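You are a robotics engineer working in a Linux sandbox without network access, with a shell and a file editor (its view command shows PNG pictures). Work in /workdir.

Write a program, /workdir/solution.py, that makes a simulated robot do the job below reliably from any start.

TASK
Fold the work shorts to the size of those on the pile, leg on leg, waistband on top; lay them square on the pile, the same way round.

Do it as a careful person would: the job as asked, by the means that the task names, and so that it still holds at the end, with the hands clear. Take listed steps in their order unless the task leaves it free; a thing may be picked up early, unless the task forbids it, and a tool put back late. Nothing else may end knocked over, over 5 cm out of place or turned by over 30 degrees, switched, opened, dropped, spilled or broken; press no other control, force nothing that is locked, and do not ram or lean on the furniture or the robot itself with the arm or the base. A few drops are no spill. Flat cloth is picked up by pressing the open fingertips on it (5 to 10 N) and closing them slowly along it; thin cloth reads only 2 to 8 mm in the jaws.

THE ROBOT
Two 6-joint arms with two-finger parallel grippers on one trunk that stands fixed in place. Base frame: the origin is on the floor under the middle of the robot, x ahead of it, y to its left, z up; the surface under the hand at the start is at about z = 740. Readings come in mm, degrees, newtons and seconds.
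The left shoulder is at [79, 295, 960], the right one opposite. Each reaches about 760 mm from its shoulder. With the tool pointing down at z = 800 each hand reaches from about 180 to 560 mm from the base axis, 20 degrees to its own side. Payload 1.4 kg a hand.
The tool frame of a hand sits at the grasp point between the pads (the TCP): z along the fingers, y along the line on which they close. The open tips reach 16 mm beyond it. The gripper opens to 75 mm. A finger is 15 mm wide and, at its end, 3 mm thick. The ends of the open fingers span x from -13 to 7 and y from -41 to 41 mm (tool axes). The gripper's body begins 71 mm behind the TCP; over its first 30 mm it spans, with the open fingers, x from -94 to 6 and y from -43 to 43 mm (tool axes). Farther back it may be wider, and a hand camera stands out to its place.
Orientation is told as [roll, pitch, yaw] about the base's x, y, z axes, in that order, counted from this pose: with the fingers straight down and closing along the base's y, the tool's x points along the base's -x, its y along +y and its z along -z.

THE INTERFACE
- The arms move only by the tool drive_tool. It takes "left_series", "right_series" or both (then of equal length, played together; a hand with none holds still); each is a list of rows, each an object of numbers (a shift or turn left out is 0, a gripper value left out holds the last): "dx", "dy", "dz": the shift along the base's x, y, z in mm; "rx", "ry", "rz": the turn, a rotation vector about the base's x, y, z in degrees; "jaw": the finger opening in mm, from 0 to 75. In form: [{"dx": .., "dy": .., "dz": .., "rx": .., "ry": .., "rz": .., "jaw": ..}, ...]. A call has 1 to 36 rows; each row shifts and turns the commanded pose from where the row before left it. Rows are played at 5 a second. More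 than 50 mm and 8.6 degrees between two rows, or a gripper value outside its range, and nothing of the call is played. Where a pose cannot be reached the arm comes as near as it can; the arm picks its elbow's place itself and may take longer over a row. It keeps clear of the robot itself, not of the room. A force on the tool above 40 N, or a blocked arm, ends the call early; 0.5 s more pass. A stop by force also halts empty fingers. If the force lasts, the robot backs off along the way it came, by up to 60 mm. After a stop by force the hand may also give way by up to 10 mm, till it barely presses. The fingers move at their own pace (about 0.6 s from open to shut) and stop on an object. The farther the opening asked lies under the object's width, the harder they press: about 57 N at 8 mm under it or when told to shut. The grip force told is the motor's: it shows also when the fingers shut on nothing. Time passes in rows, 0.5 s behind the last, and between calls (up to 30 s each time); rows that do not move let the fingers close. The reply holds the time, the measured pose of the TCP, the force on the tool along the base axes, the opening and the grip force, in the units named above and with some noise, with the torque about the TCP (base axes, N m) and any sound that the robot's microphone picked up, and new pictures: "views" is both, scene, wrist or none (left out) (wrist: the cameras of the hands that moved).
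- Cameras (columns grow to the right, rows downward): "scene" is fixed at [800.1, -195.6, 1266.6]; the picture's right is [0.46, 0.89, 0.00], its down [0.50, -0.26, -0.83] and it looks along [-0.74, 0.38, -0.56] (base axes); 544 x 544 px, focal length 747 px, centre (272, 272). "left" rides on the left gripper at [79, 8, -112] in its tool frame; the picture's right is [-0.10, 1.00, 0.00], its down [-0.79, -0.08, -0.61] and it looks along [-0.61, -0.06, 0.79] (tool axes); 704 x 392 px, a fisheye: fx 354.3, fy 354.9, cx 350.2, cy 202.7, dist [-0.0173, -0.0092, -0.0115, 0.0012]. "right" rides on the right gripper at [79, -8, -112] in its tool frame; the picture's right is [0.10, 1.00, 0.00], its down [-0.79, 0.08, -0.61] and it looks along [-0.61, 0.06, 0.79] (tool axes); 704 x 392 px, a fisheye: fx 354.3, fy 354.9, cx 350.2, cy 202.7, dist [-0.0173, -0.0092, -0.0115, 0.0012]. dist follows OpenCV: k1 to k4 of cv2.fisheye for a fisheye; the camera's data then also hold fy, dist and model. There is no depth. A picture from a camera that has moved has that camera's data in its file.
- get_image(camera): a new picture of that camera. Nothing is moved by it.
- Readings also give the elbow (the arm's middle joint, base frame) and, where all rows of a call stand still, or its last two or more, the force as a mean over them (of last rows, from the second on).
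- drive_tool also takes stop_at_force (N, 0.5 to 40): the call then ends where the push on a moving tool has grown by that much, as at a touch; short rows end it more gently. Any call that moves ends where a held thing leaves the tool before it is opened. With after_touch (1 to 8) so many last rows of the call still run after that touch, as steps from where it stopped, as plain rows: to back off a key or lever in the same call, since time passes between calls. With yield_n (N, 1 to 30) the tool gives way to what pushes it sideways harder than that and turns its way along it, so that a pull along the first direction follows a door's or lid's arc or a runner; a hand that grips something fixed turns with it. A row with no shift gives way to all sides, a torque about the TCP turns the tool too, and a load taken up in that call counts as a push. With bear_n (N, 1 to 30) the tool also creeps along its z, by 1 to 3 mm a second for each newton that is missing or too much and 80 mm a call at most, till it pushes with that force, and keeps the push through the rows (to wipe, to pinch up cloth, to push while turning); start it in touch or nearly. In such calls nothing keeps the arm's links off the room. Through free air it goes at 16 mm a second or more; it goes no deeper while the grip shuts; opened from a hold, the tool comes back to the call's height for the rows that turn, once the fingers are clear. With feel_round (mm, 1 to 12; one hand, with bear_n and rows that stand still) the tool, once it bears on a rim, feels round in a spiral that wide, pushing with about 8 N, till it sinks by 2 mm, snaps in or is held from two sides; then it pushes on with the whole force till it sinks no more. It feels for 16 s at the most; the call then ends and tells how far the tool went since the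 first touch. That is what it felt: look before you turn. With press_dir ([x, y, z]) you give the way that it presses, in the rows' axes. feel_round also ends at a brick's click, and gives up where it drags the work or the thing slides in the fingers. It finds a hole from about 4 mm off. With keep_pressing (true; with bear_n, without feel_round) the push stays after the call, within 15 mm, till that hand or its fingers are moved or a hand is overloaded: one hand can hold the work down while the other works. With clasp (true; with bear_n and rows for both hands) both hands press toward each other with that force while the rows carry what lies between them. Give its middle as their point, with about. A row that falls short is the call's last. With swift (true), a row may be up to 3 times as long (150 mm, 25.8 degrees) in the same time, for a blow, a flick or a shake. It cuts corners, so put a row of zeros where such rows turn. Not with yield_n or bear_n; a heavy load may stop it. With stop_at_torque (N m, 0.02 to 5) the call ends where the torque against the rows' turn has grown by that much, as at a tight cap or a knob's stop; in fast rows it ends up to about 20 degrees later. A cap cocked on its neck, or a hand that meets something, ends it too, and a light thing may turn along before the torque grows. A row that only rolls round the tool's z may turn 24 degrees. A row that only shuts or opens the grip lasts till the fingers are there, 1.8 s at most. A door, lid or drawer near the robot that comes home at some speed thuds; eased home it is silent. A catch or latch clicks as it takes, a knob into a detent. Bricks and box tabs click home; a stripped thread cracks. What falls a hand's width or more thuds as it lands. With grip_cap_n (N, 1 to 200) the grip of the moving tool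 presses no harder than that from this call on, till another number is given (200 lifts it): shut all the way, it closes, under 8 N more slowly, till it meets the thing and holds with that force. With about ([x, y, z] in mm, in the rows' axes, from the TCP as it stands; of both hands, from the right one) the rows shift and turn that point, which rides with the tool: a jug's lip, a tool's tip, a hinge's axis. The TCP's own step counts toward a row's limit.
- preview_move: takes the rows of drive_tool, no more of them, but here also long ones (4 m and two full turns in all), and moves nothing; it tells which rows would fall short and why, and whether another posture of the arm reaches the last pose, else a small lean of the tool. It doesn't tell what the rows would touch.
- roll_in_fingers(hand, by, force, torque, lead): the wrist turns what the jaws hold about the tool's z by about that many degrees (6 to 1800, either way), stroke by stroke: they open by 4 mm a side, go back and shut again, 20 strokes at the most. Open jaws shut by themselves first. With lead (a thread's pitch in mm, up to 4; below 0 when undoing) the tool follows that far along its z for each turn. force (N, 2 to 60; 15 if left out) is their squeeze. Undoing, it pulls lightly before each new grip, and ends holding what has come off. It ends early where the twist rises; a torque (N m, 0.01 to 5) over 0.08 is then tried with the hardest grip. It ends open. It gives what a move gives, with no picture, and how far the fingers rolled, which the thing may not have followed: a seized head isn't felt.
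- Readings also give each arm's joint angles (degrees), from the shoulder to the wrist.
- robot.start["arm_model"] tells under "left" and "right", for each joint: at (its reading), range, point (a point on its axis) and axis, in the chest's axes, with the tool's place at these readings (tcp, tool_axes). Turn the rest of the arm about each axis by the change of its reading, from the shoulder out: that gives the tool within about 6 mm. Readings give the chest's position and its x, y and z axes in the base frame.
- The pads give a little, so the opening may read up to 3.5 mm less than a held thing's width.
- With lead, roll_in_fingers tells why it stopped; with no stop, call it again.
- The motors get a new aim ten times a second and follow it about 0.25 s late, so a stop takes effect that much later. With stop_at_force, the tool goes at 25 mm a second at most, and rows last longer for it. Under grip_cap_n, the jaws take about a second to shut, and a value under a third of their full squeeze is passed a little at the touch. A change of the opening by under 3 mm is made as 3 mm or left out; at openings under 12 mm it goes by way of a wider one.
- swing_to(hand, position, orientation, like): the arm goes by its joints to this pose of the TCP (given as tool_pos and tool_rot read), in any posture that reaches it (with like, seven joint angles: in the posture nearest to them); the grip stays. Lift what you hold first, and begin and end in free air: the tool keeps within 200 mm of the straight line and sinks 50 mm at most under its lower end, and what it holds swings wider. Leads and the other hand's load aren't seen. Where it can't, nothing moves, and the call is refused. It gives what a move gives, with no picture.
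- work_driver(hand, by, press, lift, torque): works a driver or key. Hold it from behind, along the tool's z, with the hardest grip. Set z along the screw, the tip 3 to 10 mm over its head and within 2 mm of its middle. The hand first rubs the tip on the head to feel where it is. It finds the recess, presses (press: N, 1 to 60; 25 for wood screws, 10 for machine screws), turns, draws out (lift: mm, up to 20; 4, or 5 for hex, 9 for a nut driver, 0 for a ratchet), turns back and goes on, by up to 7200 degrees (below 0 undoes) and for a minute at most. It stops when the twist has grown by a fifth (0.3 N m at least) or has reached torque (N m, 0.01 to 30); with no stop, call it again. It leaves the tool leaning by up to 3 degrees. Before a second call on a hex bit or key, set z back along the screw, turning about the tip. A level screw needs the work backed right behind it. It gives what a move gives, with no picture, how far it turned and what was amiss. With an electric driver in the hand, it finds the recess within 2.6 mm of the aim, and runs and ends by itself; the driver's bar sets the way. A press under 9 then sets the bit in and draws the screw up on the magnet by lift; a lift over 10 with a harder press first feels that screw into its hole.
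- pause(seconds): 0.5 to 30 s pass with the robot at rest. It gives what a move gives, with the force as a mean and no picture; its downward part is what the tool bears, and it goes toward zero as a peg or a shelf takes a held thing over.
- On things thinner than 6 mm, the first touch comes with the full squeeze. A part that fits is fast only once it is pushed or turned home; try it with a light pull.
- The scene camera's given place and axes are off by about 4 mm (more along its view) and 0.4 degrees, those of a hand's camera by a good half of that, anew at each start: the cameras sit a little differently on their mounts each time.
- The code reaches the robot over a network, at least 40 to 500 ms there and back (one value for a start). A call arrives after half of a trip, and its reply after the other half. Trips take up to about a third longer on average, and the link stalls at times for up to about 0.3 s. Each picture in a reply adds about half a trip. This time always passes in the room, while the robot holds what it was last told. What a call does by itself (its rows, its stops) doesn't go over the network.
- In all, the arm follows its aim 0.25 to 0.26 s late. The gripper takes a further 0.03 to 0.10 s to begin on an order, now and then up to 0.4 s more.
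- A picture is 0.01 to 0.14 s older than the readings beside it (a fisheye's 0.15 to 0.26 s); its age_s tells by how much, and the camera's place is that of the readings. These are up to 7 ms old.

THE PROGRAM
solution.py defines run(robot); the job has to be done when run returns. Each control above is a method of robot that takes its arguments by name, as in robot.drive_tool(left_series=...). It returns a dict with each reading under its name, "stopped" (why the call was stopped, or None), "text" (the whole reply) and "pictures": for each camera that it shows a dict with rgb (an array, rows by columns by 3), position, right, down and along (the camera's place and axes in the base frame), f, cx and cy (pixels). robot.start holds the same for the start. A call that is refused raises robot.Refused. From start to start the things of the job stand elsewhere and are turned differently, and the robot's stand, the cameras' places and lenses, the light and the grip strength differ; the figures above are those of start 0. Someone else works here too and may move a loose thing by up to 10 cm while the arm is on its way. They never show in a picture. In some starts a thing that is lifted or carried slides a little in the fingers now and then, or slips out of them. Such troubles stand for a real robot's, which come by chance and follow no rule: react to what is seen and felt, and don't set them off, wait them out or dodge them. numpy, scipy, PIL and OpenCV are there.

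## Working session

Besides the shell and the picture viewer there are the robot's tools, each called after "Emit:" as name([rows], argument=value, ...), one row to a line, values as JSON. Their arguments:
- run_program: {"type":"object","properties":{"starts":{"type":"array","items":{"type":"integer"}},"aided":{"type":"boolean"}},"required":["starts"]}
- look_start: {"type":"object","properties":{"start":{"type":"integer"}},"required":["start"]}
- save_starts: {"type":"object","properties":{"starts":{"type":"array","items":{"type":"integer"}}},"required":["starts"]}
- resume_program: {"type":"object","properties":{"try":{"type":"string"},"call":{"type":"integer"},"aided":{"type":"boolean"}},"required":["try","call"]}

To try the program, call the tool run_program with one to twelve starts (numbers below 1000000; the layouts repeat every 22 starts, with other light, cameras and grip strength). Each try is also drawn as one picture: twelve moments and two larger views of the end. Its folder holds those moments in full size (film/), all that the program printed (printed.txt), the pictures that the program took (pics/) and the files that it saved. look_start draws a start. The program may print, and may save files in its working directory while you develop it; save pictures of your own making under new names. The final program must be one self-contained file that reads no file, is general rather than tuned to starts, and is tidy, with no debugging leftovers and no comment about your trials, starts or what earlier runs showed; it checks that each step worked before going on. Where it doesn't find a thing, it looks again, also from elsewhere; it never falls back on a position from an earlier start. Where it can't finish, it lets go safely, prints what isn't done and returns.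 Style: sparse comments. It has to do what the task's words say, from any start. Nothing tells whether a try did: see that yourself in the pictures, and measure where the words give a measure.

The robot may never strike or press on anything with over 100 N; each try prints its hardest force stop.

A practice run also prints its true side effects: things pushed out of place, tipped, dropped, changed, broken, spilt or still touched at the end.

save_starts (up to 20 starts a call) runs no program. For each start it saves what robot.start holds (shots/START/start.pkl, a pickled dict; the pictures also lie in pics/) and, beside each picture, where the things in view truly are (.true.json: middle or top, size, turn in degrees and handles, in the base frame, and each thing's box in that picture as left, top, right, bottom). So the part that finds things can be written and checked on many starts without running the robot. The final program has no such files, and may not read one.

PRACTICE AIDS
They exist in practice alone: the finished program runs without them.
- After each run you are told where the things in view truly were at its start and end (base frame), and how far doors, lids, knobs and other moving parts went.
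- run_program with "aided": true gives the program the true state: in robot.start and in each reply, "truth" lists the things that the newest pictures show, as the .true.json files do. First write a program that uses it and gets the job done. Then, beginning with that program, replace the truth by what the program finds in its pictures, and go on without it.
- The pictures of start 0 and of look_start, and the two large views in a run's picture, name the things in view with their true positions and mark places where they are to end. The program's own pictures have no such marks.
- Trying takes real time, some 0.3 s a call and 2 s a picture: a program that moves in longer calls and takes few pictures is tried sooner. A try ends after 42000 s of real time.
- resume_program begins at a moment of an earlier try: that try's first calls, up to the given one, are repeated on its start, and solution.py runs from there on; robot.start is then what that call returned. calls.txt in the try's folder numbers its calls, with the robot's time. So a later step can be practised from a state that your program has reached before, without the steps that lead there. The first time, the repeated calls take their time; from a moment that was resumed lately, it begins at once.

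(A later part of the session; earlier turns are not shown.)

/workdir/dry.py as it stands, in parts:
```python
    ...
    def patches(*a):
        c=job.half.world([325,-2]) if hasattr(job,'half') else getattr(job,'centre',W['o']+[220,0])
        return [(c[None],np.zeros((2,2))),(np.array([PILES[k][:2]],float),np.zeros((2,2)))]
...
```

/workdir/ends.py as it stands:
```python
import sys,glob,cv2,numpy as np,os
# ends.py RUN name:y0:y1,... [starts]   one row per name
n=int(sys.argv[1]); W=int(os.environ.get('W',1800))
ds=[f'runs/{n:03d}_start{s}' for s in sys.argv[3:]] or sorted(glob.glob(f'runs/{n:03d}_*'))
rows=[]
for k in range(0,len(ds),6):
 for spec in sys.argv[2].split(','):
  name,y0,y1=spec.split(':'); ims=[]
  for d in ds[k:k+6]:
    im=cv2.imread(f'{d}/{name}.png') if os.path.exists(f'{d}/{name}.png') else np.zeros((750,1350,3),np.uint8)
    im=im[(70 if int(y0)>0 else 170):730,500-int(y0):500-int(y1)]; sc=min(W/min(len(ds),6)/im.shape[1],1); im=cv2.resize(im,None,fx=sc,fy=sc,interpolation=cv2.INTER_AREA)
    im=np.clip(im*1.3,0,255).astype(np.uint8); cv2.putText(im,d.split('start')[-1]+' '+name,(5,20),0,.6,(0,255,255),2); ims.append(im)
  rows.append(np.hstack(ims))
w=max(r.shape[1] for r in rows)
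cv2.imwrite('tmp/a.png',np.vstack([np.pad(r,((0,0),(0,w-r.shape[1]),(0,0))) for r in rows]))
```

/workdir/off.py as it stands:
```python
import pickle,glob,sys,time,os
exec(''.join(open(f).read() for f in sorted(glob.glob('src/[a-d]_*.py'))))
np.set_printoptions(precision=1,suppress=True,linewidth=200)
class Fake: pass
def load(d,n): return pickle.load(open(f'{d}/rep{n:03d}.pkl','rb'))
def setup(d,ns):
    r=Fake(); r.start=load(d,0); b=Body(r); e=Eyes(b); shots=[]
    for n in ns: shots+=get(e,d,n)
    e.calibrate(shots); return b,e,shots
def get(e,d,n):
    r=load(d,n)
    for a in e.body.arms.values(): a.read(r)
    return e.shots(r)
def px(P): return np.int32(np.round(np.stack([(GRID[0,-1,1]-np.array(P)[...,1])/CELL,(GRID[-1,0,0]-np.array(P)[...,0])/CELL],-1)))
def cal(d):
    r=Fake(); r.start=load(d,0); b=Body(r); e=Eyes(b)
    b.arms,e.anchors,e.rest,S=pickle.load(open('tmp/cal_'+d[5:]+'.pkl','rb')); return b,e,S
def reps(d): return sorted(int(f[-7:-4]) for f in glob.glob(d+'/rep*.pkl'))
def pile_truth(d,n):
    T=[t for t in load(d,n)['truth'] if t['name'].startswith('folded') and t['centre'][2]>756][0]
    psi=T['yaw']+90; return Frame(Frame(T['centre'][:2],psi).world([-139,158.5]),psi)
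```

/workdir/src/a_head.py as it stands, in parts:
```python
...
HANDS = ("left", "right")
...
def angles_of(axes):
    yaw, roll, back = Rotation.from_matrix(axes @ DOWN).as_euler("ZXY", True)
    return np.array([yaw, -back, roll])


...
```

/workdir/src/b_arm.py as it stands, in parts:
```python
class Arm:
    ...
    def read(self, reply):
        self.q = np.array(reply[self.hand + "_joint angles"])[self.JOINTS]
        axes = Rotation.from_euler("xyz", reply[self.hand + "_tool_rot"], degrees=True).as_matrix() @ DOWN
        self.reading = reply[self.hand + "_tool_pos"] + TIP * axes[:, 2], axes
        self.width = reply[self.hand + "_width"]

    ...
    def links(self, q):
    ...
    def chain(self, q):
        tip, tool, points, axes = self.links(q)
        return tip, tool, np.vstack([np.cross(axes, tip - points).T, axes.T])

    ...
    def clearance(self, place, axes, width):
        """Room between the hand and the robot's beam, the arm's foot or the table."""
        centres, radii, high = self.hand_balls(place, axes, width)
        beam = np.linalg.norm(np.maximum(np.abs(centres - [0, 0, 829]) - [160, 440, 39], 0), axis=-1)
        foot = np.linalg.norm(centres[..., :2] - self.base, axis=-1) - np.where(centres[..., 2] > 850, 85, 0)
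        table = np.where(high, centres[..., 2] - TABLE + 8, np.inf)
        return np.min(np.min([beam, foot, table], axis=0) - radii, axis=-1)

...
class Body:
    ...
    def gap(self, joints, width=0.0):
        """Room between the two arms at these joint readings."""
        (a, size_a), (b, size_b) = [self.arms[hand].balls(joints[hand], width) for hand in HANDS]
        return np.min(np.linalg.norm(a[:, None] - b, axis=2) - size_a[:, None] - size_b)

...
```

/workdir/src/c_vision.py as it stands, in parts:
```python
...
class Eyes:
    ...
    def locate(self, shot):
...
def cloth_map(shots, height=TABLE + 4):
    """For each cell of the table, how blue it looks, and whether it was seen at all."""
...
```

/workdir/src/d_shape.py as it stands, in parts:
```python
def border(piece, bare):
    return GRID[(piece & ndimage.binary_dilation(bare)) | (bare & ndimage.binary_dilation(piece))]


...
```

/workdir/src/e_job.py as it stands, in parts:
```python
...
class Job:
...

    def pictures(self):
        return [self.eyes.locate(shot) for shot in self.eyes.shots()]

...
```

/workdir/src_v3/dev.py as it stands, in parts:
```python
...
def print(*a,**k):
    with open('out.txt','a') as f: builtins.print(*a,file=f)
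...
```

```bash
cd /workdir && cat > t24.py <<'E'
exec(open('off.py').read())
import faulthandler; faulthandler.dump_traceback_later(60,exit=True)
d='runs/020_start120'
t=time.time()
b,e,S=setup(d,range(4)); print(time.time()-t)
cells,rim=patches(*cloth_map(S))[0]
sh=[e.locate(s) for s in get(e,d,5)]; print(time.time()-t,[s.marks for s in sh])
blue,seen=cloth_map(sh)
away=cKDTree(rim).query(border(blue>0,seen&(blue<=0)))[0]
print(len(away),time.time()-t)
E
python3 t24.py; ls -la --time-style=full-iso runs/020_start120 runs/020_start119 | head -60; free -g; nproc
```

```text
3.2313590049743652
4.351200342178345 [121, 194]
2025 4.415323257446289
runs/020_start119:
total 46640
drwxr-xr-x  4 agent agent    4096 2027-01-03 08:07:32.701346285 +0000 .
drwxr-xr-x 73 agent agent    4096 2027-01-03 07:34:46.097252269 +0000 ..
-rw-r--r--  1 agent agent    1734 1970-01-01 00:00:00.000000000 +0000 calls.txt
-rw-r--r--  1 agent agent  316295 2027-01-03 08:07:21.069345729 +0000 end.png
drwxr-xr-x  2 agent agent    4096 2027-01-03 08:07:32.689346285 +0000 film
-rw-r--r--  1 agent agent 1118876 1970-01-01 00:00:00.000000000 +0000 film.png
-rw-r--r--  1 agent agent  844747 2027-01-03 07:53:23.817305703 +0000 half.png
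-rw-r--r--  1 agent agent  289920 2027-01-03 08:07:20.655410361 +0000 log.pkl
-rw-r--r--  1 agent agent  838183 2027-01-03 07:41:19.417271073 +0000 open.png
-rw-r--r--  1 agent agent   24453 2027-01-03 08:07:21.075035386 +0000 out.txt
drwxr-xr-x  2 agent agent    4096 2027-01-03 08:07:17.780476067 +0000 pics
-rw-r--r--  1 agent agent       0 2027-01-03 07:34:45.035929915 +0000 printed.txt
-rw-r--r--  1 agent agent 2548874 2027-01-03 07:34:46.036939577 +0000 rep000.pkl
-rw-r--r--  1 agent agent 1659551 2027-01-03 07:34:55.063058367 +0000 rep001.pkl
-rw-r--r--  1 agent agent 2547722 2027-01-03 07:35:02.318868239 +0000 rep002.pkl
-rw-r--r--  1 agent agent 1659543 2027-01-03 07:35:44.314459847 +0000 rep003.pkl
-rw-r--r--  1 agent agent 1719212 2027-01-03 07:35:50.541115225 +0000 rep005.pkl
-rw-r--r--  1 agent agent 2547443 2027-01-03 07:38:38.918065696 +0000 rep016.pkl
-rw-r--r--  1 agent agent 2547429 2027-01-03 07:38:43.112443236 +0000 rep017.pkl
-rw-r--r--  1 agent agent 1718926 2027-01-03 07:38:48.957024895 +0000 rep019.pkl
-rw-r--r--  1 agent agent 2547443 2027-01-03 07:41:12.914407838 +0000 rep029.pkl
-rw-r--r--  1 agent agent 2547426 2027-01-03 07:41:17.734211760 +0000 rep030.pkl
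-rw-r--r--  1 agent agent 1718926 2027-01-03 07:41:24.136698281 +0000 rep032.pkl
-rw-r--r--  1 agent agent  830746 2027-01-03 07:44:46.981379063 +0000 rep040.pkl
-rw-r--r--  1 agent agent 2547435 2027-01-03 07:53:16.628953575 +0000 rep053.pkl
-rw-r--r--  1 agent agent 2547432 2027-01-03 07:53:21.772221530 +0000 rep054.pkl
-rw-r--r--  1 agent agent 1719219 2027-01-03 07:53:29.660050883 +0000 rep055.pkl
-rw-r--r--  1 agent agent 1719219 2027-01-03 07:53:32.652049402 +0000 rep056.pkl
-rw-r--r--  1 agent agent 2547432 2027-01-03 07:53:39.244814716 +0000 rep058.pkl
-rw-r--r--  1 agent agent 2547441 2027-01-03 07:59:52.519797838 +0000 rep065.pkl
-rw-r--r--  1 agent agent 2547629 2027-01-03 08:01:17.705639715 +0000 rep066.pkl
-rw-r--r--  1 agent agent 1719226 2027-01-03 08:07:15.205824961 +0000 rep079.pkl
-rw-r--r--  1 agent agent 1719224 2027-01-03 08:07:17.803615452 +0000 rep080.pkl
-rw-r--r--  1 agent agent   56730 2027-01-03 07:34:44.641538158 +0000 solution.py

runs/020_start120:
total 10748
drwxr-xr-x  4 agent agent    4096 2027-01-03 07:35:40.817254885 +0000 .
drwxr-xr-x 73 agent agent    4096 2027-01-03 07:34:46.097252269 +0000 ..
-rw-r--r--  1 agent agent      98 1970-01-01 00:00:00.000000000 +0000 calls.txt
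drwxr-xr-x  2 agent agent    4096 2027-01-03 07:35:40.813254885 +0000 film
-rw-r--r--  1 agent agent  747624 1970-01-01 00:00:00.000000000 +0000 film.png
-rw-r--r--  1 agent agent   21528 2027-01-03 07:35:00.978346521 +0000 log.pkl
-rw-r--r--  1 agent agent    1857 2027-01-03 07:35:00.978623692 +0000 out.txt
drwxr-xr-x  2 agent agent    4096 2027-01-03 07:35:00.948574407 +0000 pics
-rw-r--r--  1 agent agent       0 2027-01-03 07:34:29.937251497 +0000 printed.txt
-rw-r--r--  1 agent agent 2548877 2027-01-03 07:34:30.409251519 +0000 rep000.pkl
-rw-r--r--  1 agent agent 1659551 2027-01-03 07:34:36.920928253 +0000 rep001.pkl
-rw-r--r--  1 agent agent 2547720 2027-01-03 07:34:42.043634676 +0000 rep002.pkl
-rw-r--r--  1 agent agent 1659542 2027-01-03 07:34:46.953252310 +0000 rep003.pkl
-rw-r--r--  1 agent agent 1718927 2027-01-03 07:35:00.978623692 +0000 rep005.pkl
-rw-r--r--  1 agent agent   56730 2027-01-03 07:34:29.515308768 +0000 solution.py
               total        used        free      shared  buff/cache   available
Mem:               3           0           3           0           0           3
Swap:              0           0           0
2
```

```bash
cd /workdir && cat > t25.py <<'E'
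exec(open('off.py').read())
for s in (124,110,117,127,129,113,115,130):
    d=f'runs/020_start{s}'
    r=Fake(); r.start=load(d,0); b=Body(r)
    L=pickle.load(open(d+'/log.pkl','rb'))
    k=[i for i,l in enumerate(L) if l['o'].get('views')=='both' and len(l['series'])==2][-1]
    print('==',s)
    for l in L[k:k+5]:
        for a in b.arms.values(): a.read(l)
        a=b.arms['left']; g=l['st']['left'][0]
        print(len(next(iter(l['series'].values()))),'q',a.q,a.reading[0],angles_of(a.reading[1]),'goal',g,angles_of(a.chain(g)[1]),'| R',b.arms['right'].q,'clear',a.clearance(*a.reading,8).round(),'gap',b.gap({h:x.q for h,x in b.arms.items()}).round(), 'reach' in l['text'])
E
python3 t25.py; ls runs/020_start124/film
```

```text
== 124
21 q [ 53.8  67.2  38.1 -11.7 102.4 -84.8] [ 573.7 -262.4 1036.7] [-79.6  51.6  84.4] goal [ 54.   67.2  39.2 -12.  102.7 -85. ] [-88.2  42.9  84.1] | R [-27.4  53.7  44.7  22.2  39.2  65.6] clear 259.0 gap 132.0 False
14 q [ 67.5  75.   36.1  -6.  112.2 -58.5] [ 439.1 -343.9  914.4] [-71.2  60.2  61. ] goal [ 67.8  76.4  36.5  -5.  111.9 -57.8] [-76.   55.1  60. ] | R [-36.5  59.1  38.   66.7  57.2  28.6] clear 128.0 gap 96.0 False
19 q [68.1 83.1 34.3 -7.2 92.1  6.6] [ 342.8 -397.7  803.1] [-63.8  69.8  -5.4] goal [68.9 83.3 35.7 -8.5 91.1  6.6] [-65.5  69.4  -5.8] | R [-45.6  56.   62.2  55.1  65.8  16.1] clear 16.0 gap 126.0 False
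20 q [ 74.1  85.4  36.7 -15.5 101.2 -54.8] [ 333.3 -403.   807. ] [-86.7  61.1  54.6] goal [ 73.7  85.6  36.7 -11.7  96.8 -64.4] [-105.8   46.4   59.6] | R [-47.8  52.6  69.8  52.5  73.1  22.3] clear 24.0 gap 81.0 True
10 q [ 74.1  85.4  36.7 -16.3 101.2 -55.4] [ 333.7 -404.1  810.8] [-86.1  62.   55.3] goal [ 73.7  85.6  36.7 -11.7  96.8 -64.4] [-105.8   46.4   59.6] | R [-48.5  51.6  69.7  53.   75.2  23.2] clear 24.0 gap 81.0 True
== 110
22 q [ 57.   67.3  36.7  -5.9 106.4 -81.6] [ 546.5 -277.1 1021.3] [-92.3  37.8  80.2] goal [ 56.7  67.9  36.8  -5.7 106.9 -82.3] [-98.7  30.6  80.1] | R [-26.2  29.1  61.3  53.4  85.9  64. ] clear 248.0 gap 80.0 False
15 q [ 65.6  58.6  54.3  16.5  98.7 -37.9] [ 384.4 -284.   872.5] [-86.4  41.4  33.4] goal [ 65.4  57.8  54.4  16.7  99.1 -37.6] [-85.4  41.9  33.6] | R [-40.9   6.9 123.9  16.3  77.   52.2] clear 138.0 gap 66.0 False
9 q [ 74.7  57.4  70.6   3.8 100.6 -23.2] [ 275.9 -295.7  801.5] [-83.3  44.1  24. ] goal [ 74.7  58.7  69.9   5.6  99.4 -22.5] [-84.6  42.1  22.3] | R [-61.    9.3 146.8  -4.4  66.1  34.1] clear 28.0 gap 64.0 False
8 q [ 70.1  57.4  72.5   3.2  81.2 -38. ] [ 274.5 -296.   788.5] [-103.3   43.4   21.5] goal [ 70.2  57.2  72.6   4.7  80.3 -38.7] [-104.9   42.4   20.7] | R [-69.8  -5.3 159.5  -2.9  74.4  41.2] clear 29.0 gap 65.0 False
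2 q [ 71.3  57.3  73.1   2.5  84.2 -35.7] [ 269.5 -296.5  787.6] [-100.8   43.1   21.8] goal [ 71.2  57.2  72.9   3.9  84.4 -35.1] [-100.5   42.3   21. ] | R [-71.7  -1.  159.9  -7.9  70.1  39.4] clear 22.0 gap 63.0 False
== 117
21 q [ 53.3  66.1  38.1 -14.7 106.8 -82.4] [ 583.5 -244.5 1061.4] [-32.9  93.6  82.2] goal [ 53.5  66.6  37.8 -13.7 107.7 -82.5] [-41.4  84.3  82.7] | R [-22.3  50.4  41.2  29.8  61.4  59.4] clear 278.0 gap 98.0 False
15 q [ 68.4  76.2  40.  -16.6 119.8 -66.6] [ 445.3 -331.4  916.1] [-61.5  65.4  69.6] goal [ 68.3  77.7  38.4 -17.  120.7 -67.4] [-60.   66.1  70.5] | R [-33.1  44.7  68.   36.7  66.9  35.1] clear 110.0 gap 97.0 False
12 q [ 70.7  80.4  37.  -10.9 102.2  -8. ] [ 351.6 -396.3  831.8] [-61.2  73.6  11.1] goal [ 70.8  81.2  38.  -12.7 101.5  -7.2] [-61.8  73.5  10.1] | R [-46.8  43.1  90.8  19.4  60.   21.8] clear 35.0 gap 95.0 False
19 q [ 71.5  81.6  38.2 -11.1  95.  -59.2] [ 349.8 -399.3  826.1] [-96.2  55.2  55.8] goal [ 71.5  81.5  37.7  -7.8  94.2 -59.3] [-100.1   51.3   54.5] | R [-63.8  18.5 137.3 -11.4  72.9  47.3] clear 56.0 gap 72.0 False
3 q [ 73.7  82.3  38.  -15.  101.4 -60.2] [ 342.4 -403.   837.6] [-89.2  59.2  59.7] goal [ 73.6  83.7  38.3 -15.2 103.  -60.5] [-90.6  55.8  59.9] | R [-61.7  21.9 129.9  -7.3  71.5  43.2] clear 36.0 gap 79.0 False
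== 127
21 q [ 52.1  67.5  37.   -9.  101.  -86.2] [ 587.7 -251.3 1031.9] [-104.3   26.6   84. ] goal [ 52.   68.4  36.1  -8.5 101.4 -86.5] [-109.2   21.3   83.6] | R [-24.   45.9  45.4  39.3  65.3  65.1] clear 256.0 gap 107.0 False
14 q [ 66.8  75.1  35.5   2.8 116.5 -53.8] [ 446.7 -315.8  886.2] [-75.3  48.3  57.7] goal [ 66.7  73.9  35.8   4.9 115.7 -51.6] [-75.   48.3  55.6] | R [-35.4  34.5  85.6  30.3  68.5  46. ] clear 127.0 gap 87.0 False
9 q [ 73.7  79.5  37.1   1.8 110.6 -35.4] [ 344.9 -362.1  808. ] [-75.6  54.2  40.2] goal [ 74.   80.2  37.4   2.  109.2 -33.5] [-76.4  53.8  37.9] | R [-50.   33.9 107.8  12.7  61.3  32.4] clear 40.0 gap 81.0 False
12 q [ 70.9  78.1  39.3   4.7  94.1 -52.3] [ 342.3 -368.1  797.8] [-103.1   42.6   43.9] goal [ 70.9  77.1  40.2   6.6  92.7 -52.4] [-105.3   41.1   42.3] | R [-64.1  15.4 140.7  -7.9  70.8  51. ] clear 62.0 gap 63.0 False
3 q [ 73.8  78.4  38.5   3.7 103.6 -51.5] [ 333.7 -369.8  808.6] [-98.1  41.7  48.4] goal [ 73.7  79.3  38.9   3.2 104.7 -51.7] [-98.4  40.1  48.7] | R [-61.6  19.1 134.2  -4.8  69.6  47.5] clear 40.0 gap 62.0 False
== 129
22 q [ 55.4  66.1  37.6 -10.9 100.  -82.8] [ 552.4 -282.8 1049.7] [-67.8  67.4  82.7] goal [ 55.3  65.5  40.  -11.8 100.5 -82.8] [-74.4  60.1  82.5] | R [-31.5  52.2  41.2  38.1  42.6  59.4] clear 266.0 gap 140.0 False
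15 q [ 72.1  75.9  39.4 -13.6 121.5 -67.2] [ 406.5 -348.4  914.5] [-70.1  58.5  70.7] goal [ 72.   76.8  39.6 -13.8 122.3 -67. ] [-71.6  55.9  70.7] | R [-41.6  52.4  52.9  63.5  56.9  28.8] clear 83.0 gap 70.0 False
17 q [69.6 77.4 40.1 -3.7 90.9 12.2] [ 311.3 -396.   815.2] [-63.9  65.8 -10.8] goal [69.9 78.1 39.3 -2.1 89.3 14.2] [-64.4  63.9 -13.1] | R [-51.1  50.8  71.4  55.9  65.8  15.2] clear 40.0 gap 116.0 False
21 q [ 72.6  77.4  42.4  -3.2  84.8 -59.3] [ 302.  -401.1  811. ] [-112.6   47.7   48.4] goal [ 72.4  76.6  43.7  -1.7  84.  -59.3] [-114.4   45.9   46.9] | R [-81.4  19.3 132.9  12.8  59.9  38.7] clear 29.0 gap 97.0 False
3 q [ 74.8  77.5  40.5  -1.2  91.7 -54.5] [ 293.6 -401.6  817.1] [-106.1   48.3   47.2] goal [ 74.4  78.4  40.   -0.   92.9 -54.5] [-106.4   46.    46.9] | R [-77.4  23.8 124.7  16.9  59.5  35. ] clear 16.0 gap 82.0 False
== 113
21 q [ 48.2  65.4  40.5 -12.7 104.1 -84.7] [ 625.4 -203.  1043.1] [-68.5  55.5  84.5] goal [ 48.2  66.6  39.5 -12.6 104.2 -85.2] [-75.8  48.   84.8] | R [-16.8  58.2  38.4  13.7  57.4  68.4] clear 264.0 gap 96.0 False
15 q [ 64.2  80.1  38.  -18.6 121.6 -75.7] [ 495.3 -297.1  898.9] [-72.7  49.   77.8] goal [ 64.2  81.3  36.9 -19.7 122.5 -76.8] [-70.8  50.1  78.8] | R [-25.3  55.4  48.8  42.6  67.4  36.1] clear 128.0 gap 104.0 False
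14 q [ 65.   81.3  37.5  -8.8 101.9  -0.2] [ 410.1 -360.2  806.2] [-53.8  70.3   4.3] goal [ 65.3  81.9  37.4  -9.2 100.6   2.5] [-54.5  70.3   1.3] | R [-37.7  50.7  79.   23.   61.6  23.5] clear 18.0 gap 108.0 False
21 q [ 65.8  81.8  41.  -10.8  91.6 -62.3] [ 406.9 -364.9  800.5] [-100.4   48.3   55.7] goal [ 66.   81.   41.2  -9.1  90.3 -62.8] [-103.1   46.9   55. ] | R [-51.4  21.4 132.7 -11.   78.   52. ] clear 56.0 gap 70.0 False
2 q [ 65.7  81.6  41.3 -10.5  91.1 -62.3] [ 406.3 -364.5  799.9] [-101.1   48.    55.4] goal [ 66.   81.   41.2  -9.1  90.3 -62.8] [-103.1   46.9   55. ] | R [-51.5  21.4 132.8 -11.5  78.3  52.5] clear 56.0 gap 72.0 False
== 115
22 q [ 58.7  64.8  41.1 -14.3 105.7 -85. ] [ 527.3 -292.  1052.3] [-60.9  72.   85.2] goal [ 58.7  66.   39.8 -13.5 106.6 -85.6] [-73.   59.   85.6] | R [-32.6  44.   45.6  49.6  50.8  52.8] clear 242.0 gap 124.0 False
15 q [ 74.2  72.3  41.1  -4.  122.4 -56.5] [ 376.9 -346.6  905.8] [-74.   52.9  62.3] goal [ 74.1  72.4  40.4  -3.1 123.2 -55.8] [-72.8  53.1  61.9] | R [-45.4  36.5  80.5  46.1  58.3  30.7] clear 80.0 gap 60.0 False
11 q [75.1 73.5 42.2  3.8 99.8 -7.1] [ 279.7 -385.1  821. ] [-70.1  60.4  11. ] goal [75.6 75.  41.   4.3 98.7 -4.6] [-70.3  59.8   8.4] | R [-60.7  38.1  98.5  34.8  54.9  12.3] clear 37.0 gap 69.0 False
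6 q [ 75.7  74.7  39.6   6.2  97.8 -20.1] [ 276.7 -387.   820.2] [-79.7  57.3  21.2] goal [ 76.   76.1  38.1   7.4  96.9 -20.2] [-81.2  56.2  20.7] | R [-64.4  36.1 104.8  29.4  54.8  15.5] clear 37.0 gap 65.0 False
2 q [ 75.7  74.9  38.7   6.7  96.5 -19.9] [ 273.  -389.9  821.8] [-80.6  57.6  20.4] goal [ 76.   76.1  38.1   7.4  96.9 -20.2] [-81.2  56.2  20.7] | R [-64.5  36.1 104.8  29.4  54.8  15.5] clear 35.0 gap 65.0 False
== 130
21 q [ 53.9  64.2  41.7 -16.4 105.6 -85.6] [ 574.5 -250.2 1064. ] [-32.   96.3  85.5] goal [ 53.7  65.3  40.5 -15.5 106.  -85.7] [-41.6  86.   85.8] | R [-22.3  50.6  41.   29.2  59.   61.1] clear 276.0 gap 92.0 False
15 q [ 66.9  73.7  37.3  -5.9 113.  -53.7] [ 445.2 -336.7  918.3] [-65.4  64.   57. ] goal [ 66.8  72.9  37.6  -4.2 112.7 -52.9] [-66.9  62.2  56.2] | R [-33.3  44.3  68.2  35.4  64.4  36. ] clear 137.0 gap 95.0 False
12 q [ 70.3  80.1  38.3 -11.8 101.7  -7.6] [ 353.9 -393.7  827.1] [-61.3  73.3  10.6] goal [ 70.8  81.1  37.7 -12.3 100.6  -4.9] [-62.   73.5   7.7] | R [-46.9  43.7  89.9  20.2  57.7  22.6] clear 31.0 gap 100.0 False
18 q [ 74.5  83.6  38.8 -16.9 103.6 -63. ] [ 338.6 -400.1  825.1] [-91.4  55.9  62.5] goal [ 74.4  83.9  37.8 -15.1 104.1 -64. ] [-94.4  52.2  63. ] | R [-61.8  23.5 128.8  -6.9  68.6  44. ] clear 23.0 gap 78.0 False
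2 q [ 74.5  83.6  38.2 -17.  104.2 -64.2] [ 340.7 -400.7  831.2] [-91.5  55.6  63.9] goal [ 74.4  83.9  37.8 -15.1 104.1 -64. ] [-94.4  52.2  63. ] | R [-61.8  23.4 128.9  -7.3  68.9  44.3] clear 24.0 gap 78.0 False
00_0s.png
01_18s.png
02_25s.png
03_44s.png
04_55s.png
05_70s.png
06_90s.png
07_104s.png
08_120s.png
09_139s.png
10_159s.png
11_181s.png
```

View /workdir/runs/020_start124/film.png

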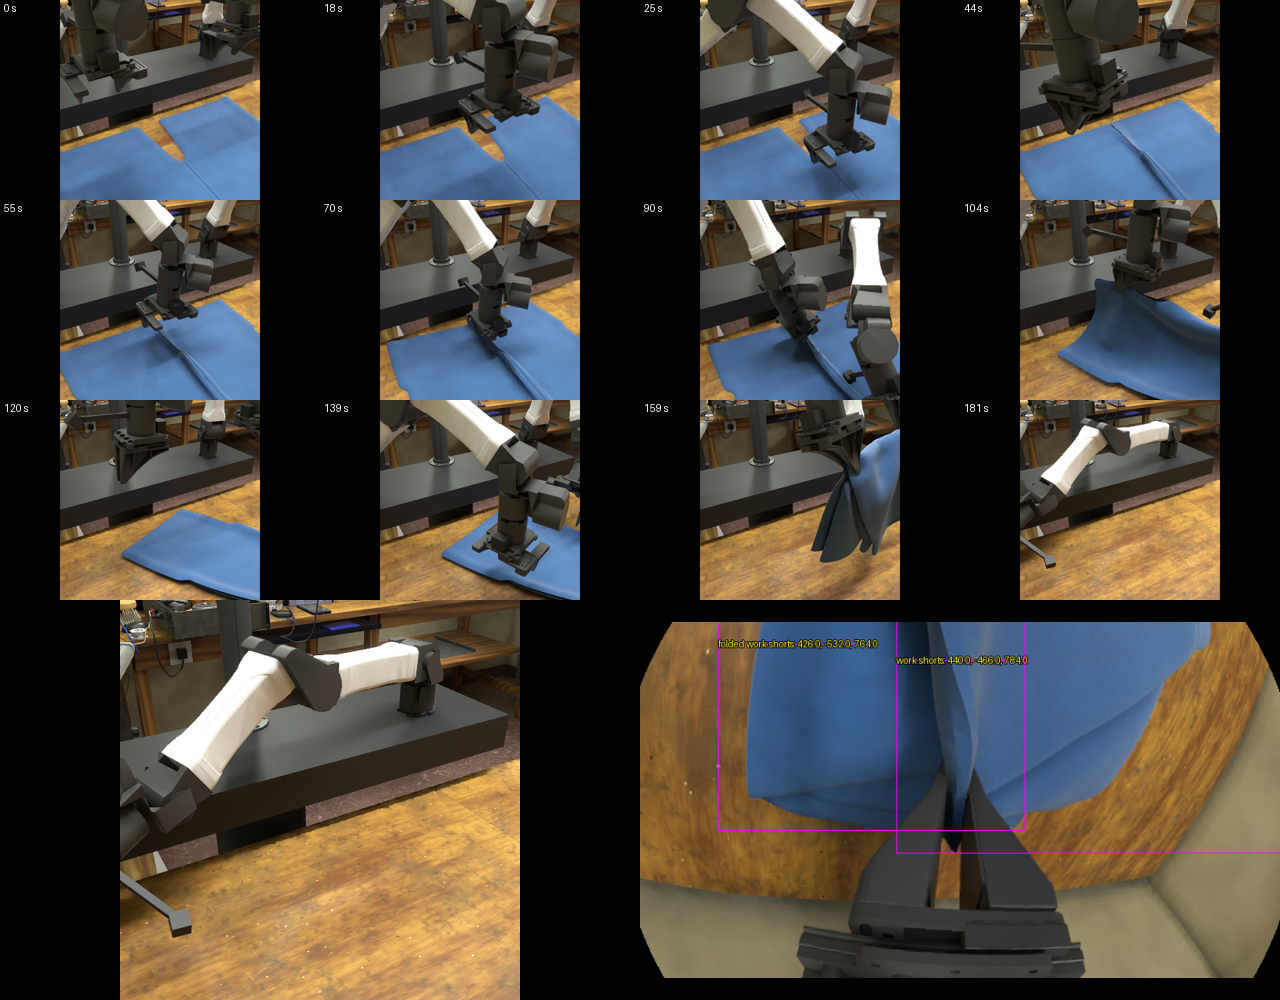

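```bash
cd /workdir && cat > t25.py <<'E'
exec(open('off.py').read())
rows=[]
for d in sorted(glob.glob('runs/0[12]*')):
    if not os.path.exists(d+'/log.pkl') or not os.path.exists(d+'/rep000.pkl'): continue
    r=Fake(); r.start=load(d,0)
    if 'arm_model' not in r.start: continue
    b=Body(r)
    L=pickle.load(open(d+'/log.pkl','rb'))
    for i,l in enumerate(L):
        for h,a in b.arms.items():
            a.read(l); tip,tool,P,A=a.links(a.q)
            box=lambda c:np.linalg.norm(np.maximum(np.abs(c-[0,0,829])-[160,440,39],0),axis=-1)
            bad=[x for x in l['text'].split('\n') if x.startswith(h+' hand out of reach') and 'body' in x]
            rows.append((box(P[3:5]).min(),d[5:],i,h,a.q,P[3],P[4],P[5],box(P[3:]),a.clearance(*a.reading,a.width).round(),bool(bad)))
rows.sort(key=lambda r:r[0])
for r in rows[:25]: print(*r[1:])
print()
for r in rows[25:]:
    if r[-1]: print(*r[1:])
a=b.arms['left']; print(a.points,a.axes,a.tip)
E
python3 t25.py
```

```text
019_start3 40 left [ 73.7  85.1  39.5 -19.6 103.1 -68.7] [ 205.6 -197.9  893. ] [ 228.6 -276.4  912. ] [ 242.8 -296.2  865. ] [52.  81.5 82.8] 28.0 False
019_start3 39 left [ 73.6  85.1  39.6 -18.6 101.6 -68.4] [ 206.5 -197.5  892.6] [ 229.7 -276.3  910. ] [ 242.8 -295.6  862.5] [52.6 81.4 82.8] 28.0 False
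019_start14 39 left [ 74.3  83.5  40.2 -14.6  97.1 -59.7] [ 200.6 -200.   904. ] [ 223.  -279.7  917.1] [ 232.6 -298.   868.3] [54.2 79.9 72.6] 21.0 False
020_start124 55 left [ 74.2  85.4  36.7 -16.7 101.2 -55.4] [ 202.5 -203.   901.9] [ 224.8 -281.7  920.2] [ 237.6 -301.8  873. ] [54.3 83.2 77.8] 24.0 True
020_start124 53 left [ 74.1  85.4  36.7 -15.5 101.2 -54.8] [ 203.4 -202.7  901.9] [ 225.9 -281.8  918.5] [ 238.5 -300.9  870.8] [55.  83.  78.5] 24.0 True
020_start124 54 left [ 74.1  85.4  36.7 -16.3 101.2 -55.4] [ 203.4 -202.7  901.9] [ 225.8 -281.5  919.6] [ 238.6 -301.3  872.3] [55.  83.7 78.7] 24.0 True
019_start14 38 left [ 74.3  83.5  39.6 -14.   96.2 -59. ] [ 200.8 -200.9  906.5] [ 223.2 -280.6  919.6] [ 232.4 -299.1  870.7] [56.1 81.6 72.4] 22.0 False
020_start130 54 left [ 74.5  83.6  38.8 -16.9 103.6 -63. ] [ 199.2 -202.6  908.5] [ 221.1 -281.5  926.8] [ 235.1 -301.   879.6] [56.4 84.8 76. ] 23.0 False
020_start130 55 left [ 74.5  83.6  38.2 -17.  104.2 -64.2] [ 199.4 -203.4  911. ] [ 221.3 -282.1  930.4] [ 235.7 -302.   883.4] [58.4 87.4 77.3] 24.0 False
019_start36 39 left [ 74.4  84.1  35.3  -7.9  99.9 -56.1] [ 201.3 -205.9  919.2] [ 223.8 -286.2  928.9] [ 234.5 -301.8  879.4] [65.8 88.2 75.3] 25.0 False
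019_start36 40 left [ 74.4  84.1  35.3  -7.9 100.2 -55.9] [ 201.3 -205.9  919.2] [ 223.8 -286.2  928.9] [ 234.6 -301.7  879.4] [65.8 88.2 75.5] 25.0 False
013_start14 38 left [ 73.8  83.4  37.2 -10.   96.  -57.4] [ 206.1 -202.9  917.4] [ 229.3 -282.7  928.3] [ 238.1 -299.9  879. ] [67.6 91.9 78.9] 29.0 False
019_start25 37 left [ 72.5  83.8  39.1 -17.9 106.7 -34.7] [ 216.6 -196.7  905.8] [ 241.2 -274.6  924.9] [ 257.6 -293.   877.9] [68.1 99.1 98.1] 22.0 False
019_start25 39 left [ 72.6  84.   38.3 -12.3 100.1 -64.8] [ 216.  -197.9  907.4] [ 240.9 -277.1  919.3] [ 252.5 -293.6  870.2] [68.5 95.8 92.5] 40.0 False
019_start25 40 left [ 72.6  84.   38.3 -13.  101.  -65.4] [ 216.  -197.9  907.4] [ 240.8 -277.   920.3] [ 253.1 -293.8  871.5] [68.5 96.3 93.2] 40.0 False
013_start3 36 left [ 72.9  84.9  35.8 -13.1 101.1 -64.7] [ 214.2 -201.1  910.1] [ 238.5 -279.9  925.4] [ 251.2 -298.   877.3] [68.6 97.3 91.7] 39.0 False
019_start14 37 left [ 73.   83.6  38.  -10.5  92.1 -57.2] [ 212.8 -199.6  912.3] [ 237.1 -279.2  922.5] [ 243.8 -296.7  872.9] [68.9 94.4 83.9] 35.0 False
013_start14 37 left [ 73.8  83.4  36.7  -9.2  96.3 -54.7] [ 206.3 -203.5  919.5] [ 229.5 -283.3  930. ] [ 238.4 -300.3  880.5] [69.2 93.2 79.4] 30.0 False
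013_start3 37 left [ 72.8  84.8  35.8 -13.2 101.2 -64.8] [ 215.1 -200.9  911. ] [ 239.5 -279.6  926.6] [ 252.3 -297.9  878.6] [69.9 98.8 93. ] 39.0 False
020_start117 56 left [ 73.7  82.6  38.  -15.6 102.5 -60.7] [ 206.8 -202.1  921. ] [ 229.8 -280.6  940.1] [ 243.5 -300.5  893. ] [ 70.7 100.3  87.2] 35.0 False
019_start36 38 left [ 73.6  83.6  35.9  -7.8  97.2 -58. ] [ 208.3 -203.6  921.1] [ 231.9 -283.5  930.5] [ 241.2 -299.5  880.8] [71.8 95.3 82.2] 32.0 False
020_start117 55 left [ 73.7  82.3  38.  -15.  101.4 -60.2] [ 206.8 -202.3  923.7] [ 229.9 -280.8  942.3] [ 243.  -300.9  895. ] [ 72.7 102.   87.3] 36.0 False
013_start5 36 left [ 75.9  79.7  40.2 -12.3  87.2 -18.6] [ 187.1 -206.2  937. ] [ 207.2 -286.1  952.3] [ 210.8 -307.5  904.1] [74.1 96.7 62.3] 21.0 False
013_start5 37 left [ 75.7  79.7  39.8 -12.4  84.8 -16.5] [ 189.  -206.2  938.7] [ 209.4 -285.9  954.7] [ 211.6 -308.   906.7] [76.4 99.8 64.5] 12.0 False
019_start3 37 left [ 71.6  83.8  37.3 -15.3 103.4 -35.6] [ 225.2 -196.5  913.5] [ 251.1 -274.3  931.4] [ 265.9 -292.8  884. ] [ 79.5 111.  107.1] 30.0 False

[[  59.9  299.7  918.8]
 [  79.9  299.7  959.7]
 [  80.   299.7 1223.7]
 [ 324.9  299.7 1283.7]
 [ 364.4  299.7 1209.7]
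 [ 324.9  299.7 1174.4]] [[ 0.  0. -1.]
 [ 0.  1.  0.]
 [ 0.  1. -0.]
 [ 0.  1. -0.]
 [ 1.  0. -0.]
 [-0. -0.  1.]] [ 280.9  299.7 1027.4]
```

View /workdir/runs/020_start124/film/11_181s.png

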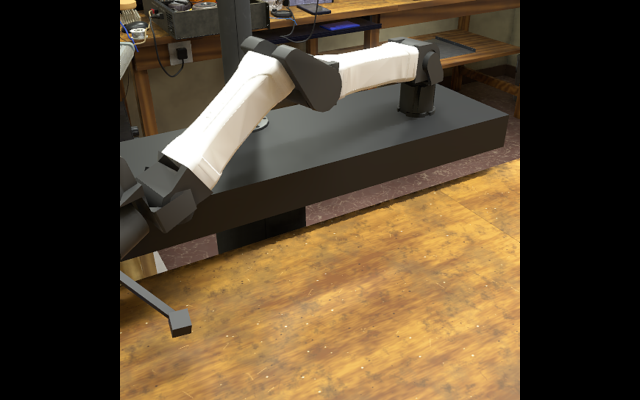

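```bash
cd /workdir && cat > t26.py <<'E'
exec(open('off.py').read())
for d in sorted(glob.glob(f'runs/{sys.argv[1]}_*')):
    L=pickle.load(open(d+'/log.pkl','rb'))
    T=[t for l in L for t in l.get('truth') or [] if t['name']=='work shorts'][-1]
    P=[t for l in L for t in l.get('truth') or [] if t['name'].startswith('folded') and t['centre'][2]>756]
    print(d,T); 
    if P and d.endswith('110'): print(P[-1])
E
python3 t26.py 020; python3 ends.py 20 end:-240:-790 110 113 116 117 119 127 129 130 111 115
```

```text
runs/020_start110 {'name': 'work shorts', 'centre': [320.0, -415.0, 781.0], 'corners': [[179.0, -548.0, 773.0], [364.0, -608.0, 782.0], [474.0, -289.0, 780.0], [245.0, -270.0, 795.0]], 'top_z': 806.0, 'own_corners': [[364.0, -608.0, 782.0], [335.0, -619.0, 773.0], [467.0, -475.0, 791.0], [453.0, -470.0, 776.0]], 'lies_open': 0.32, 'neck': [473.0, -290.0, 771.0]}
{'name': 'folded work shorts', 'centre': [331.0, -448.0, 764.0], 'size': [317.0, 278.0, 16.0], 'yaw': -99.0, 'tilt': 0, 'foot_top_z': [756.0, 772.0]}
runs/020_start111 {'name': 'work shorts', 'centre': [426.0, -566.0, 780.0], 'corners': [[291.0, -455.0, 780.0], [326.0, -730.0, 774.0], [547.0, -717.0, 782.0], [538.0, -404.0, 780.0]], 'top_z': 799.0, 'own_corners': [[547.0, -717.0, 782.0], [527.0, -733.0, 774.0], [574.0, -593.0, 795.0], [573.0, -584.0, 775.0]], 'lies_open': 0.31, 'neck': [538.0, -404.0, 780.0]}
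runs/020_start113 {'name': 'work shorts', 'centre': [441.0, -513.0, 781.0], 'corners': [[306.0, -647.0, 798.0], [513.0, -687.0, 771.0], [593.0, -386.0, 779.0], [350.0, -378.0, 800.0]], 'top_z': 804.0, 'own_corners': [[513.0, -687.0, 771.0], [493.0, -695.0, 772.0], [587.0, -576.0, 792.0], [586.0, -562.0, 774.0]], 'lies_open': 0.31, 'neck': [593.0, -386.0, 779.0]}
runs/020_start115 {'name': 'work shorts', 'centre': [344.0, -508.0, 782.0], 'corners': [[214.0, -416.0, 797.0], [256.0, -671.0, 778.0], [481.0, -648.0, 772.0], [427.0, -346.0, 793.0]], 'top_z': 810.0, 'own_corners': [[475.0, -657.0, 763.0], [456.0, -679.0, 771.0], [480.0, -523.0, 796.0], [479.0, -517.0, 777.0]], 'lies_open': 0.3, 'neck': [427.0, -347.0, 783.0]}
runs/020_start116 {'name': 'work shorts', 'centre': [301.0, -410.0, 781.0], 'corners': [[190.0, -284.0, 789.0], [178.0, -558.0, 795.0], [387.0, -572.0, 779.0], [449.0, -276.0, 790.0]], 'top_z': 805.0, 'own_corners': [[387.0, -572.0, 779.0], [357.0, -580.0, 773.0], [451.0, -467.0, 792.0], [450.0, -445.0, 774.0]], 'lies_open': 0.32, 'neck': [449.0, -276.0, 790.0]}
runs/020_start117 {'name': 'work shorts', 'centre': [431.0, -503.0, 781.0], 'corners': [[284.0, -628.0, 794.0], [461.0, -700.0, 771.0], [593.0, -394.0, 788.0], [346.0, -361.0, 793.0]], 'top_z': 806.0, 'own_corners': [[490.0, -678.0, 778.0], [461.0, -700.0, 771.0], [568.0, -581.0, 790.0], [568.0, -558.0, 774.0]], 'lies_open': 0.32, 'neck': [592.0, -396.0, 798.0]}
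runs/020_start119 {'name': 'work shorts', 'centre': [432.0, -579.0, 781.0], 'corners': [[326.0, -448.0, 800.0], [307.0, -713.0, 792.0], [512.0, -763.0, 773.0], [566.0, -429.0, 780.0]], 'top_z': 807.0, 'own_corners': [[512.0, -763.0, 773.0], [495.0, -752.0, 768.0], [578.0, -609.0, 793.0], [583.0, -615.0, 771.0]], 'lies_open': 0.32, 'neck': [567.0, -436.0, 773.0]}
runs/020_start120 {'name': 'work shorts', 'centre': [428.0, -20.0, 743.0], 'corners': [[190.0, 297.0, 747.0], [190.0, -337.0, 746.0], [670.0, -218.0, 747.0], [669.0, 175.0, 751.0]], 'top_z': 758.0, 'own_corners': [[190.0, 297.0, 747.0], [190.0, -337.0, 746.0], [670.0, -218.0, 747.0], [669.0, 175.0, 751.0]], 'lies_open': 1.0, 'neck': [670.0, -20.0, 742.0]}
runs/020_start124 {'name': 'work shorts', 'centre': [440.0, -466.0, 784.0], 'corners': [[316.0, -380.0, 815.0], [405.0, -645.0, 804.0], [568.0, -595.0, 754.0], [506.0, -288.0, 745.0]], 'top_z': 834.0, 'own_corners': [[558.0, -603.0, 747.0], [543.0, -620.0, 748.0], [591.0, -445.0, 778.0], [582.0, -455.0, 764.0]], 'lies_open': 0.29, 'neck': [510.0, -296.0, 741.0]}
runs/020_start127 {'name': 'work shorts', 'centre': [399.0, -465.0, 781.0], 'corners': [[276.0, -614.0, 775.0], [464.0, -656.0, 785.0], [531.0, -322.0, 759.0], [299.0, -331.0, 790.0]], 'top_z': 805.0, 'own_corners': [[464.0, -656.0, 785.0], [440.0, -667.0, 773.0], [541.0, -509.0, 796.0], [539.0, -502.0, 777.0]], 'lies_open': 0.31, 'neck': [531.0, -322.0, 759.0]}
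runs/020_start129 {'name': 'work shorts', 'centre': [332.0, -527.0, 781.0], 'corners': [[170.0, -633.0, 769.0], [338.0, -719.0, 780.0], [516.0, -453.0, 786.0], [273.0, -365.0, 794.0]], 'top_z': 798.0, 'own_corners': [[338.0, -719.0, 780.0], [318.0, -714.0, 763.0], [457.0, -628.0, 790.0], [458.0, -614.0, 775.0]], 'lies_open': 0.32, 'neck': [516.0, -453.0, 786.0]}
runs/020_start130 {'name': 'work shorts', 'centre': [398.0, -545.0, 782.0], 'corners': [[270.0, -688.0, 795.0], [480.0, -717.0, 770.0], [538.0, -406.0, 789.0], [301.0, -419.0, 803.0]], 'top_z': 816.0, 'own_corners': [[480.0, -717.0, 770.0], [459.0, -730.0, 771.0], [545.0, -598.0, 793.0], [544.0, -583.0, 774.0]], 'lies_open': 0.31, 'neck': [538.0, -406.0, 789.0]}
```

View /workdir/tmp/a.png

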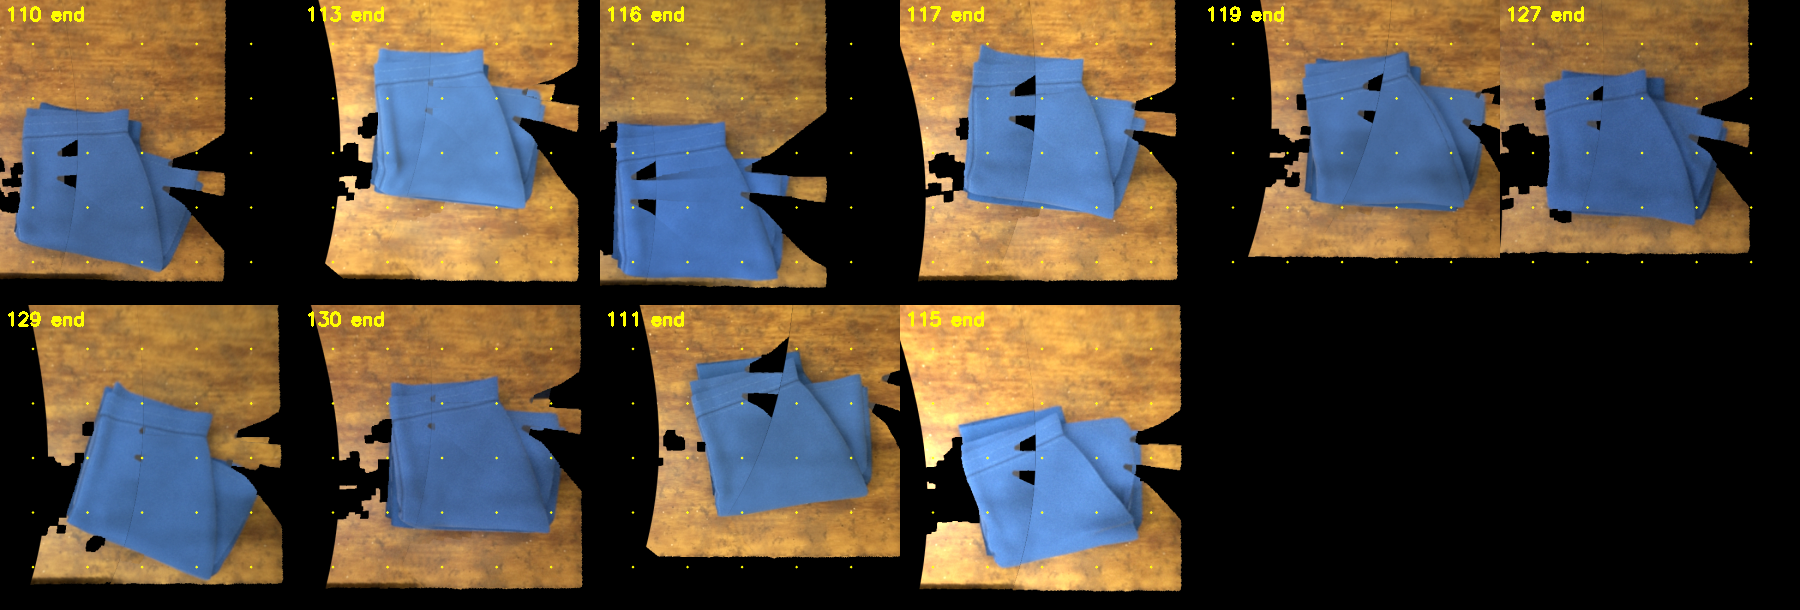

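```bash
cd /workdir && grep -H HALF runs/020_*/out.txt | cut -c10-200; ls runs/020_start116/pics | tr '\n' ' ' | sed 's/[0-9a-z_]*.json//g'; cat > t27.py <<'E'
exec(open('off.py').read())
rows=[]
for s in (116,129,119,113):
    d=f'runs/020_start{s}'; ims=[]
    for n in reps(d)[-4:-2]:
        r=load(d,n)
        for h in HANDS: ims.append(cv2.resize(r['pictures'][h]['rgb'][::-1,::-1,::-1],None,fx=.65,fy=.65))
    rows.append(np.hstack(ims))
cv2.imwrite('tmp/a.png',np.vstack(rows))
E
python3 t27.py
```

```text
start110/out.txt:HALF [161.9 142. ] 21.2 1.0 ([[-10, -297], [1, -312], [474, -172], [460, -174], [460, 10]], 767.0)
start111/out.txt:HALF [168.1 145.8] 20.5 1.0 ([[-3, -299], [9, -314], [480, -182], [475, -182], [474, 5]], 764.0)
start111/out.txt:HALF [173.3 145.3] 21.3 0.88 ([[0, -302], [19, -319], [446, -187], [445, -185], [442, 4]], 777.0)
start113/out.txt:HALF [162.  145.5] 20.7 1.0 ([[6, -310], [8, -318], [483, -186], [472, -180], [470, 1]], 769.0)
start115/out.txt:HALF [163.2 147.1] 20.7 1.0 ([[27, -315], [15, -317], [485, -183], [469, -188], [472, -6]], 770.0)
start115/out.txt:HALF [168.8 141.5] 22.3 0.83 ([[9, -308], [18, -318], [448, -184], [432, -191], [432, -6]], 783.0)
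start116/out.txt:HALF [161.9 147.1] 20.9 1.0 ([[0, -305], [10, -320], [483, -188], [476, -184], [472, 2]], 765.0)
start117/out.txt:HALF [165.6 148.1] 20.5 1.0 ([[4, -307], [7, -320], [484, -201], [477, -190], [479, -7]], 765.0)
start119/out.txt:HALF [157.8 145.1] 19.7 1.0 ([[10, -305], [16, -316], [483, -183], [482, -187], [475, -7]], 766.0)
start124/out.txt:HALF [165.  144.8] 20.5 1.0 ([[-1, -312], [7, -318], [481, -180], [466, -186], [467, -5]], 763.0)
start127/out.txt:HALF [165.8 142.3] 21.5 1.0 ([[-4, -306], [0, -312], [471, -176], [463, -176], [461, 10]], 765.0)
start129/out.txt:HALF [160.3 141.6] 21.3 1.0 ([[-9, -304], [-2, -315], [474, -189], [455, -189], [464, -10]], 763.0)
start130/out.txt:HALF [159.  148.6] 19.3 1.0 ([[9, -305], [15, -316], [489, -188], [483, -186], [482, 1]], 766.0)
 000_left.png  000_right.png  000_scene.png  001_left.png  001_right.png  002_left.png  002_right.png  002_scene.png  003_left.png  003_right.png  006_right.png  006_scene.png  018_left.png  018_right.png  018_scene.png  019_left.png  019_right.png  019_scene.png  022_right.png  022_scene.png  032_left.png  050_left.png  050_right.png  050_scene.png  051_left.png  051_right.png  051_scene.png  052_right.png  052_scene.png  053_right.png  053_scene.png  055_left.png  055_right.png  055_scene.png  063_left.png  063_right.png  063_scene.png  064_left.png  064_right.png  064_scene.png  080_right.png  080_scene.png  081_right.png  081_scene.png 
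```

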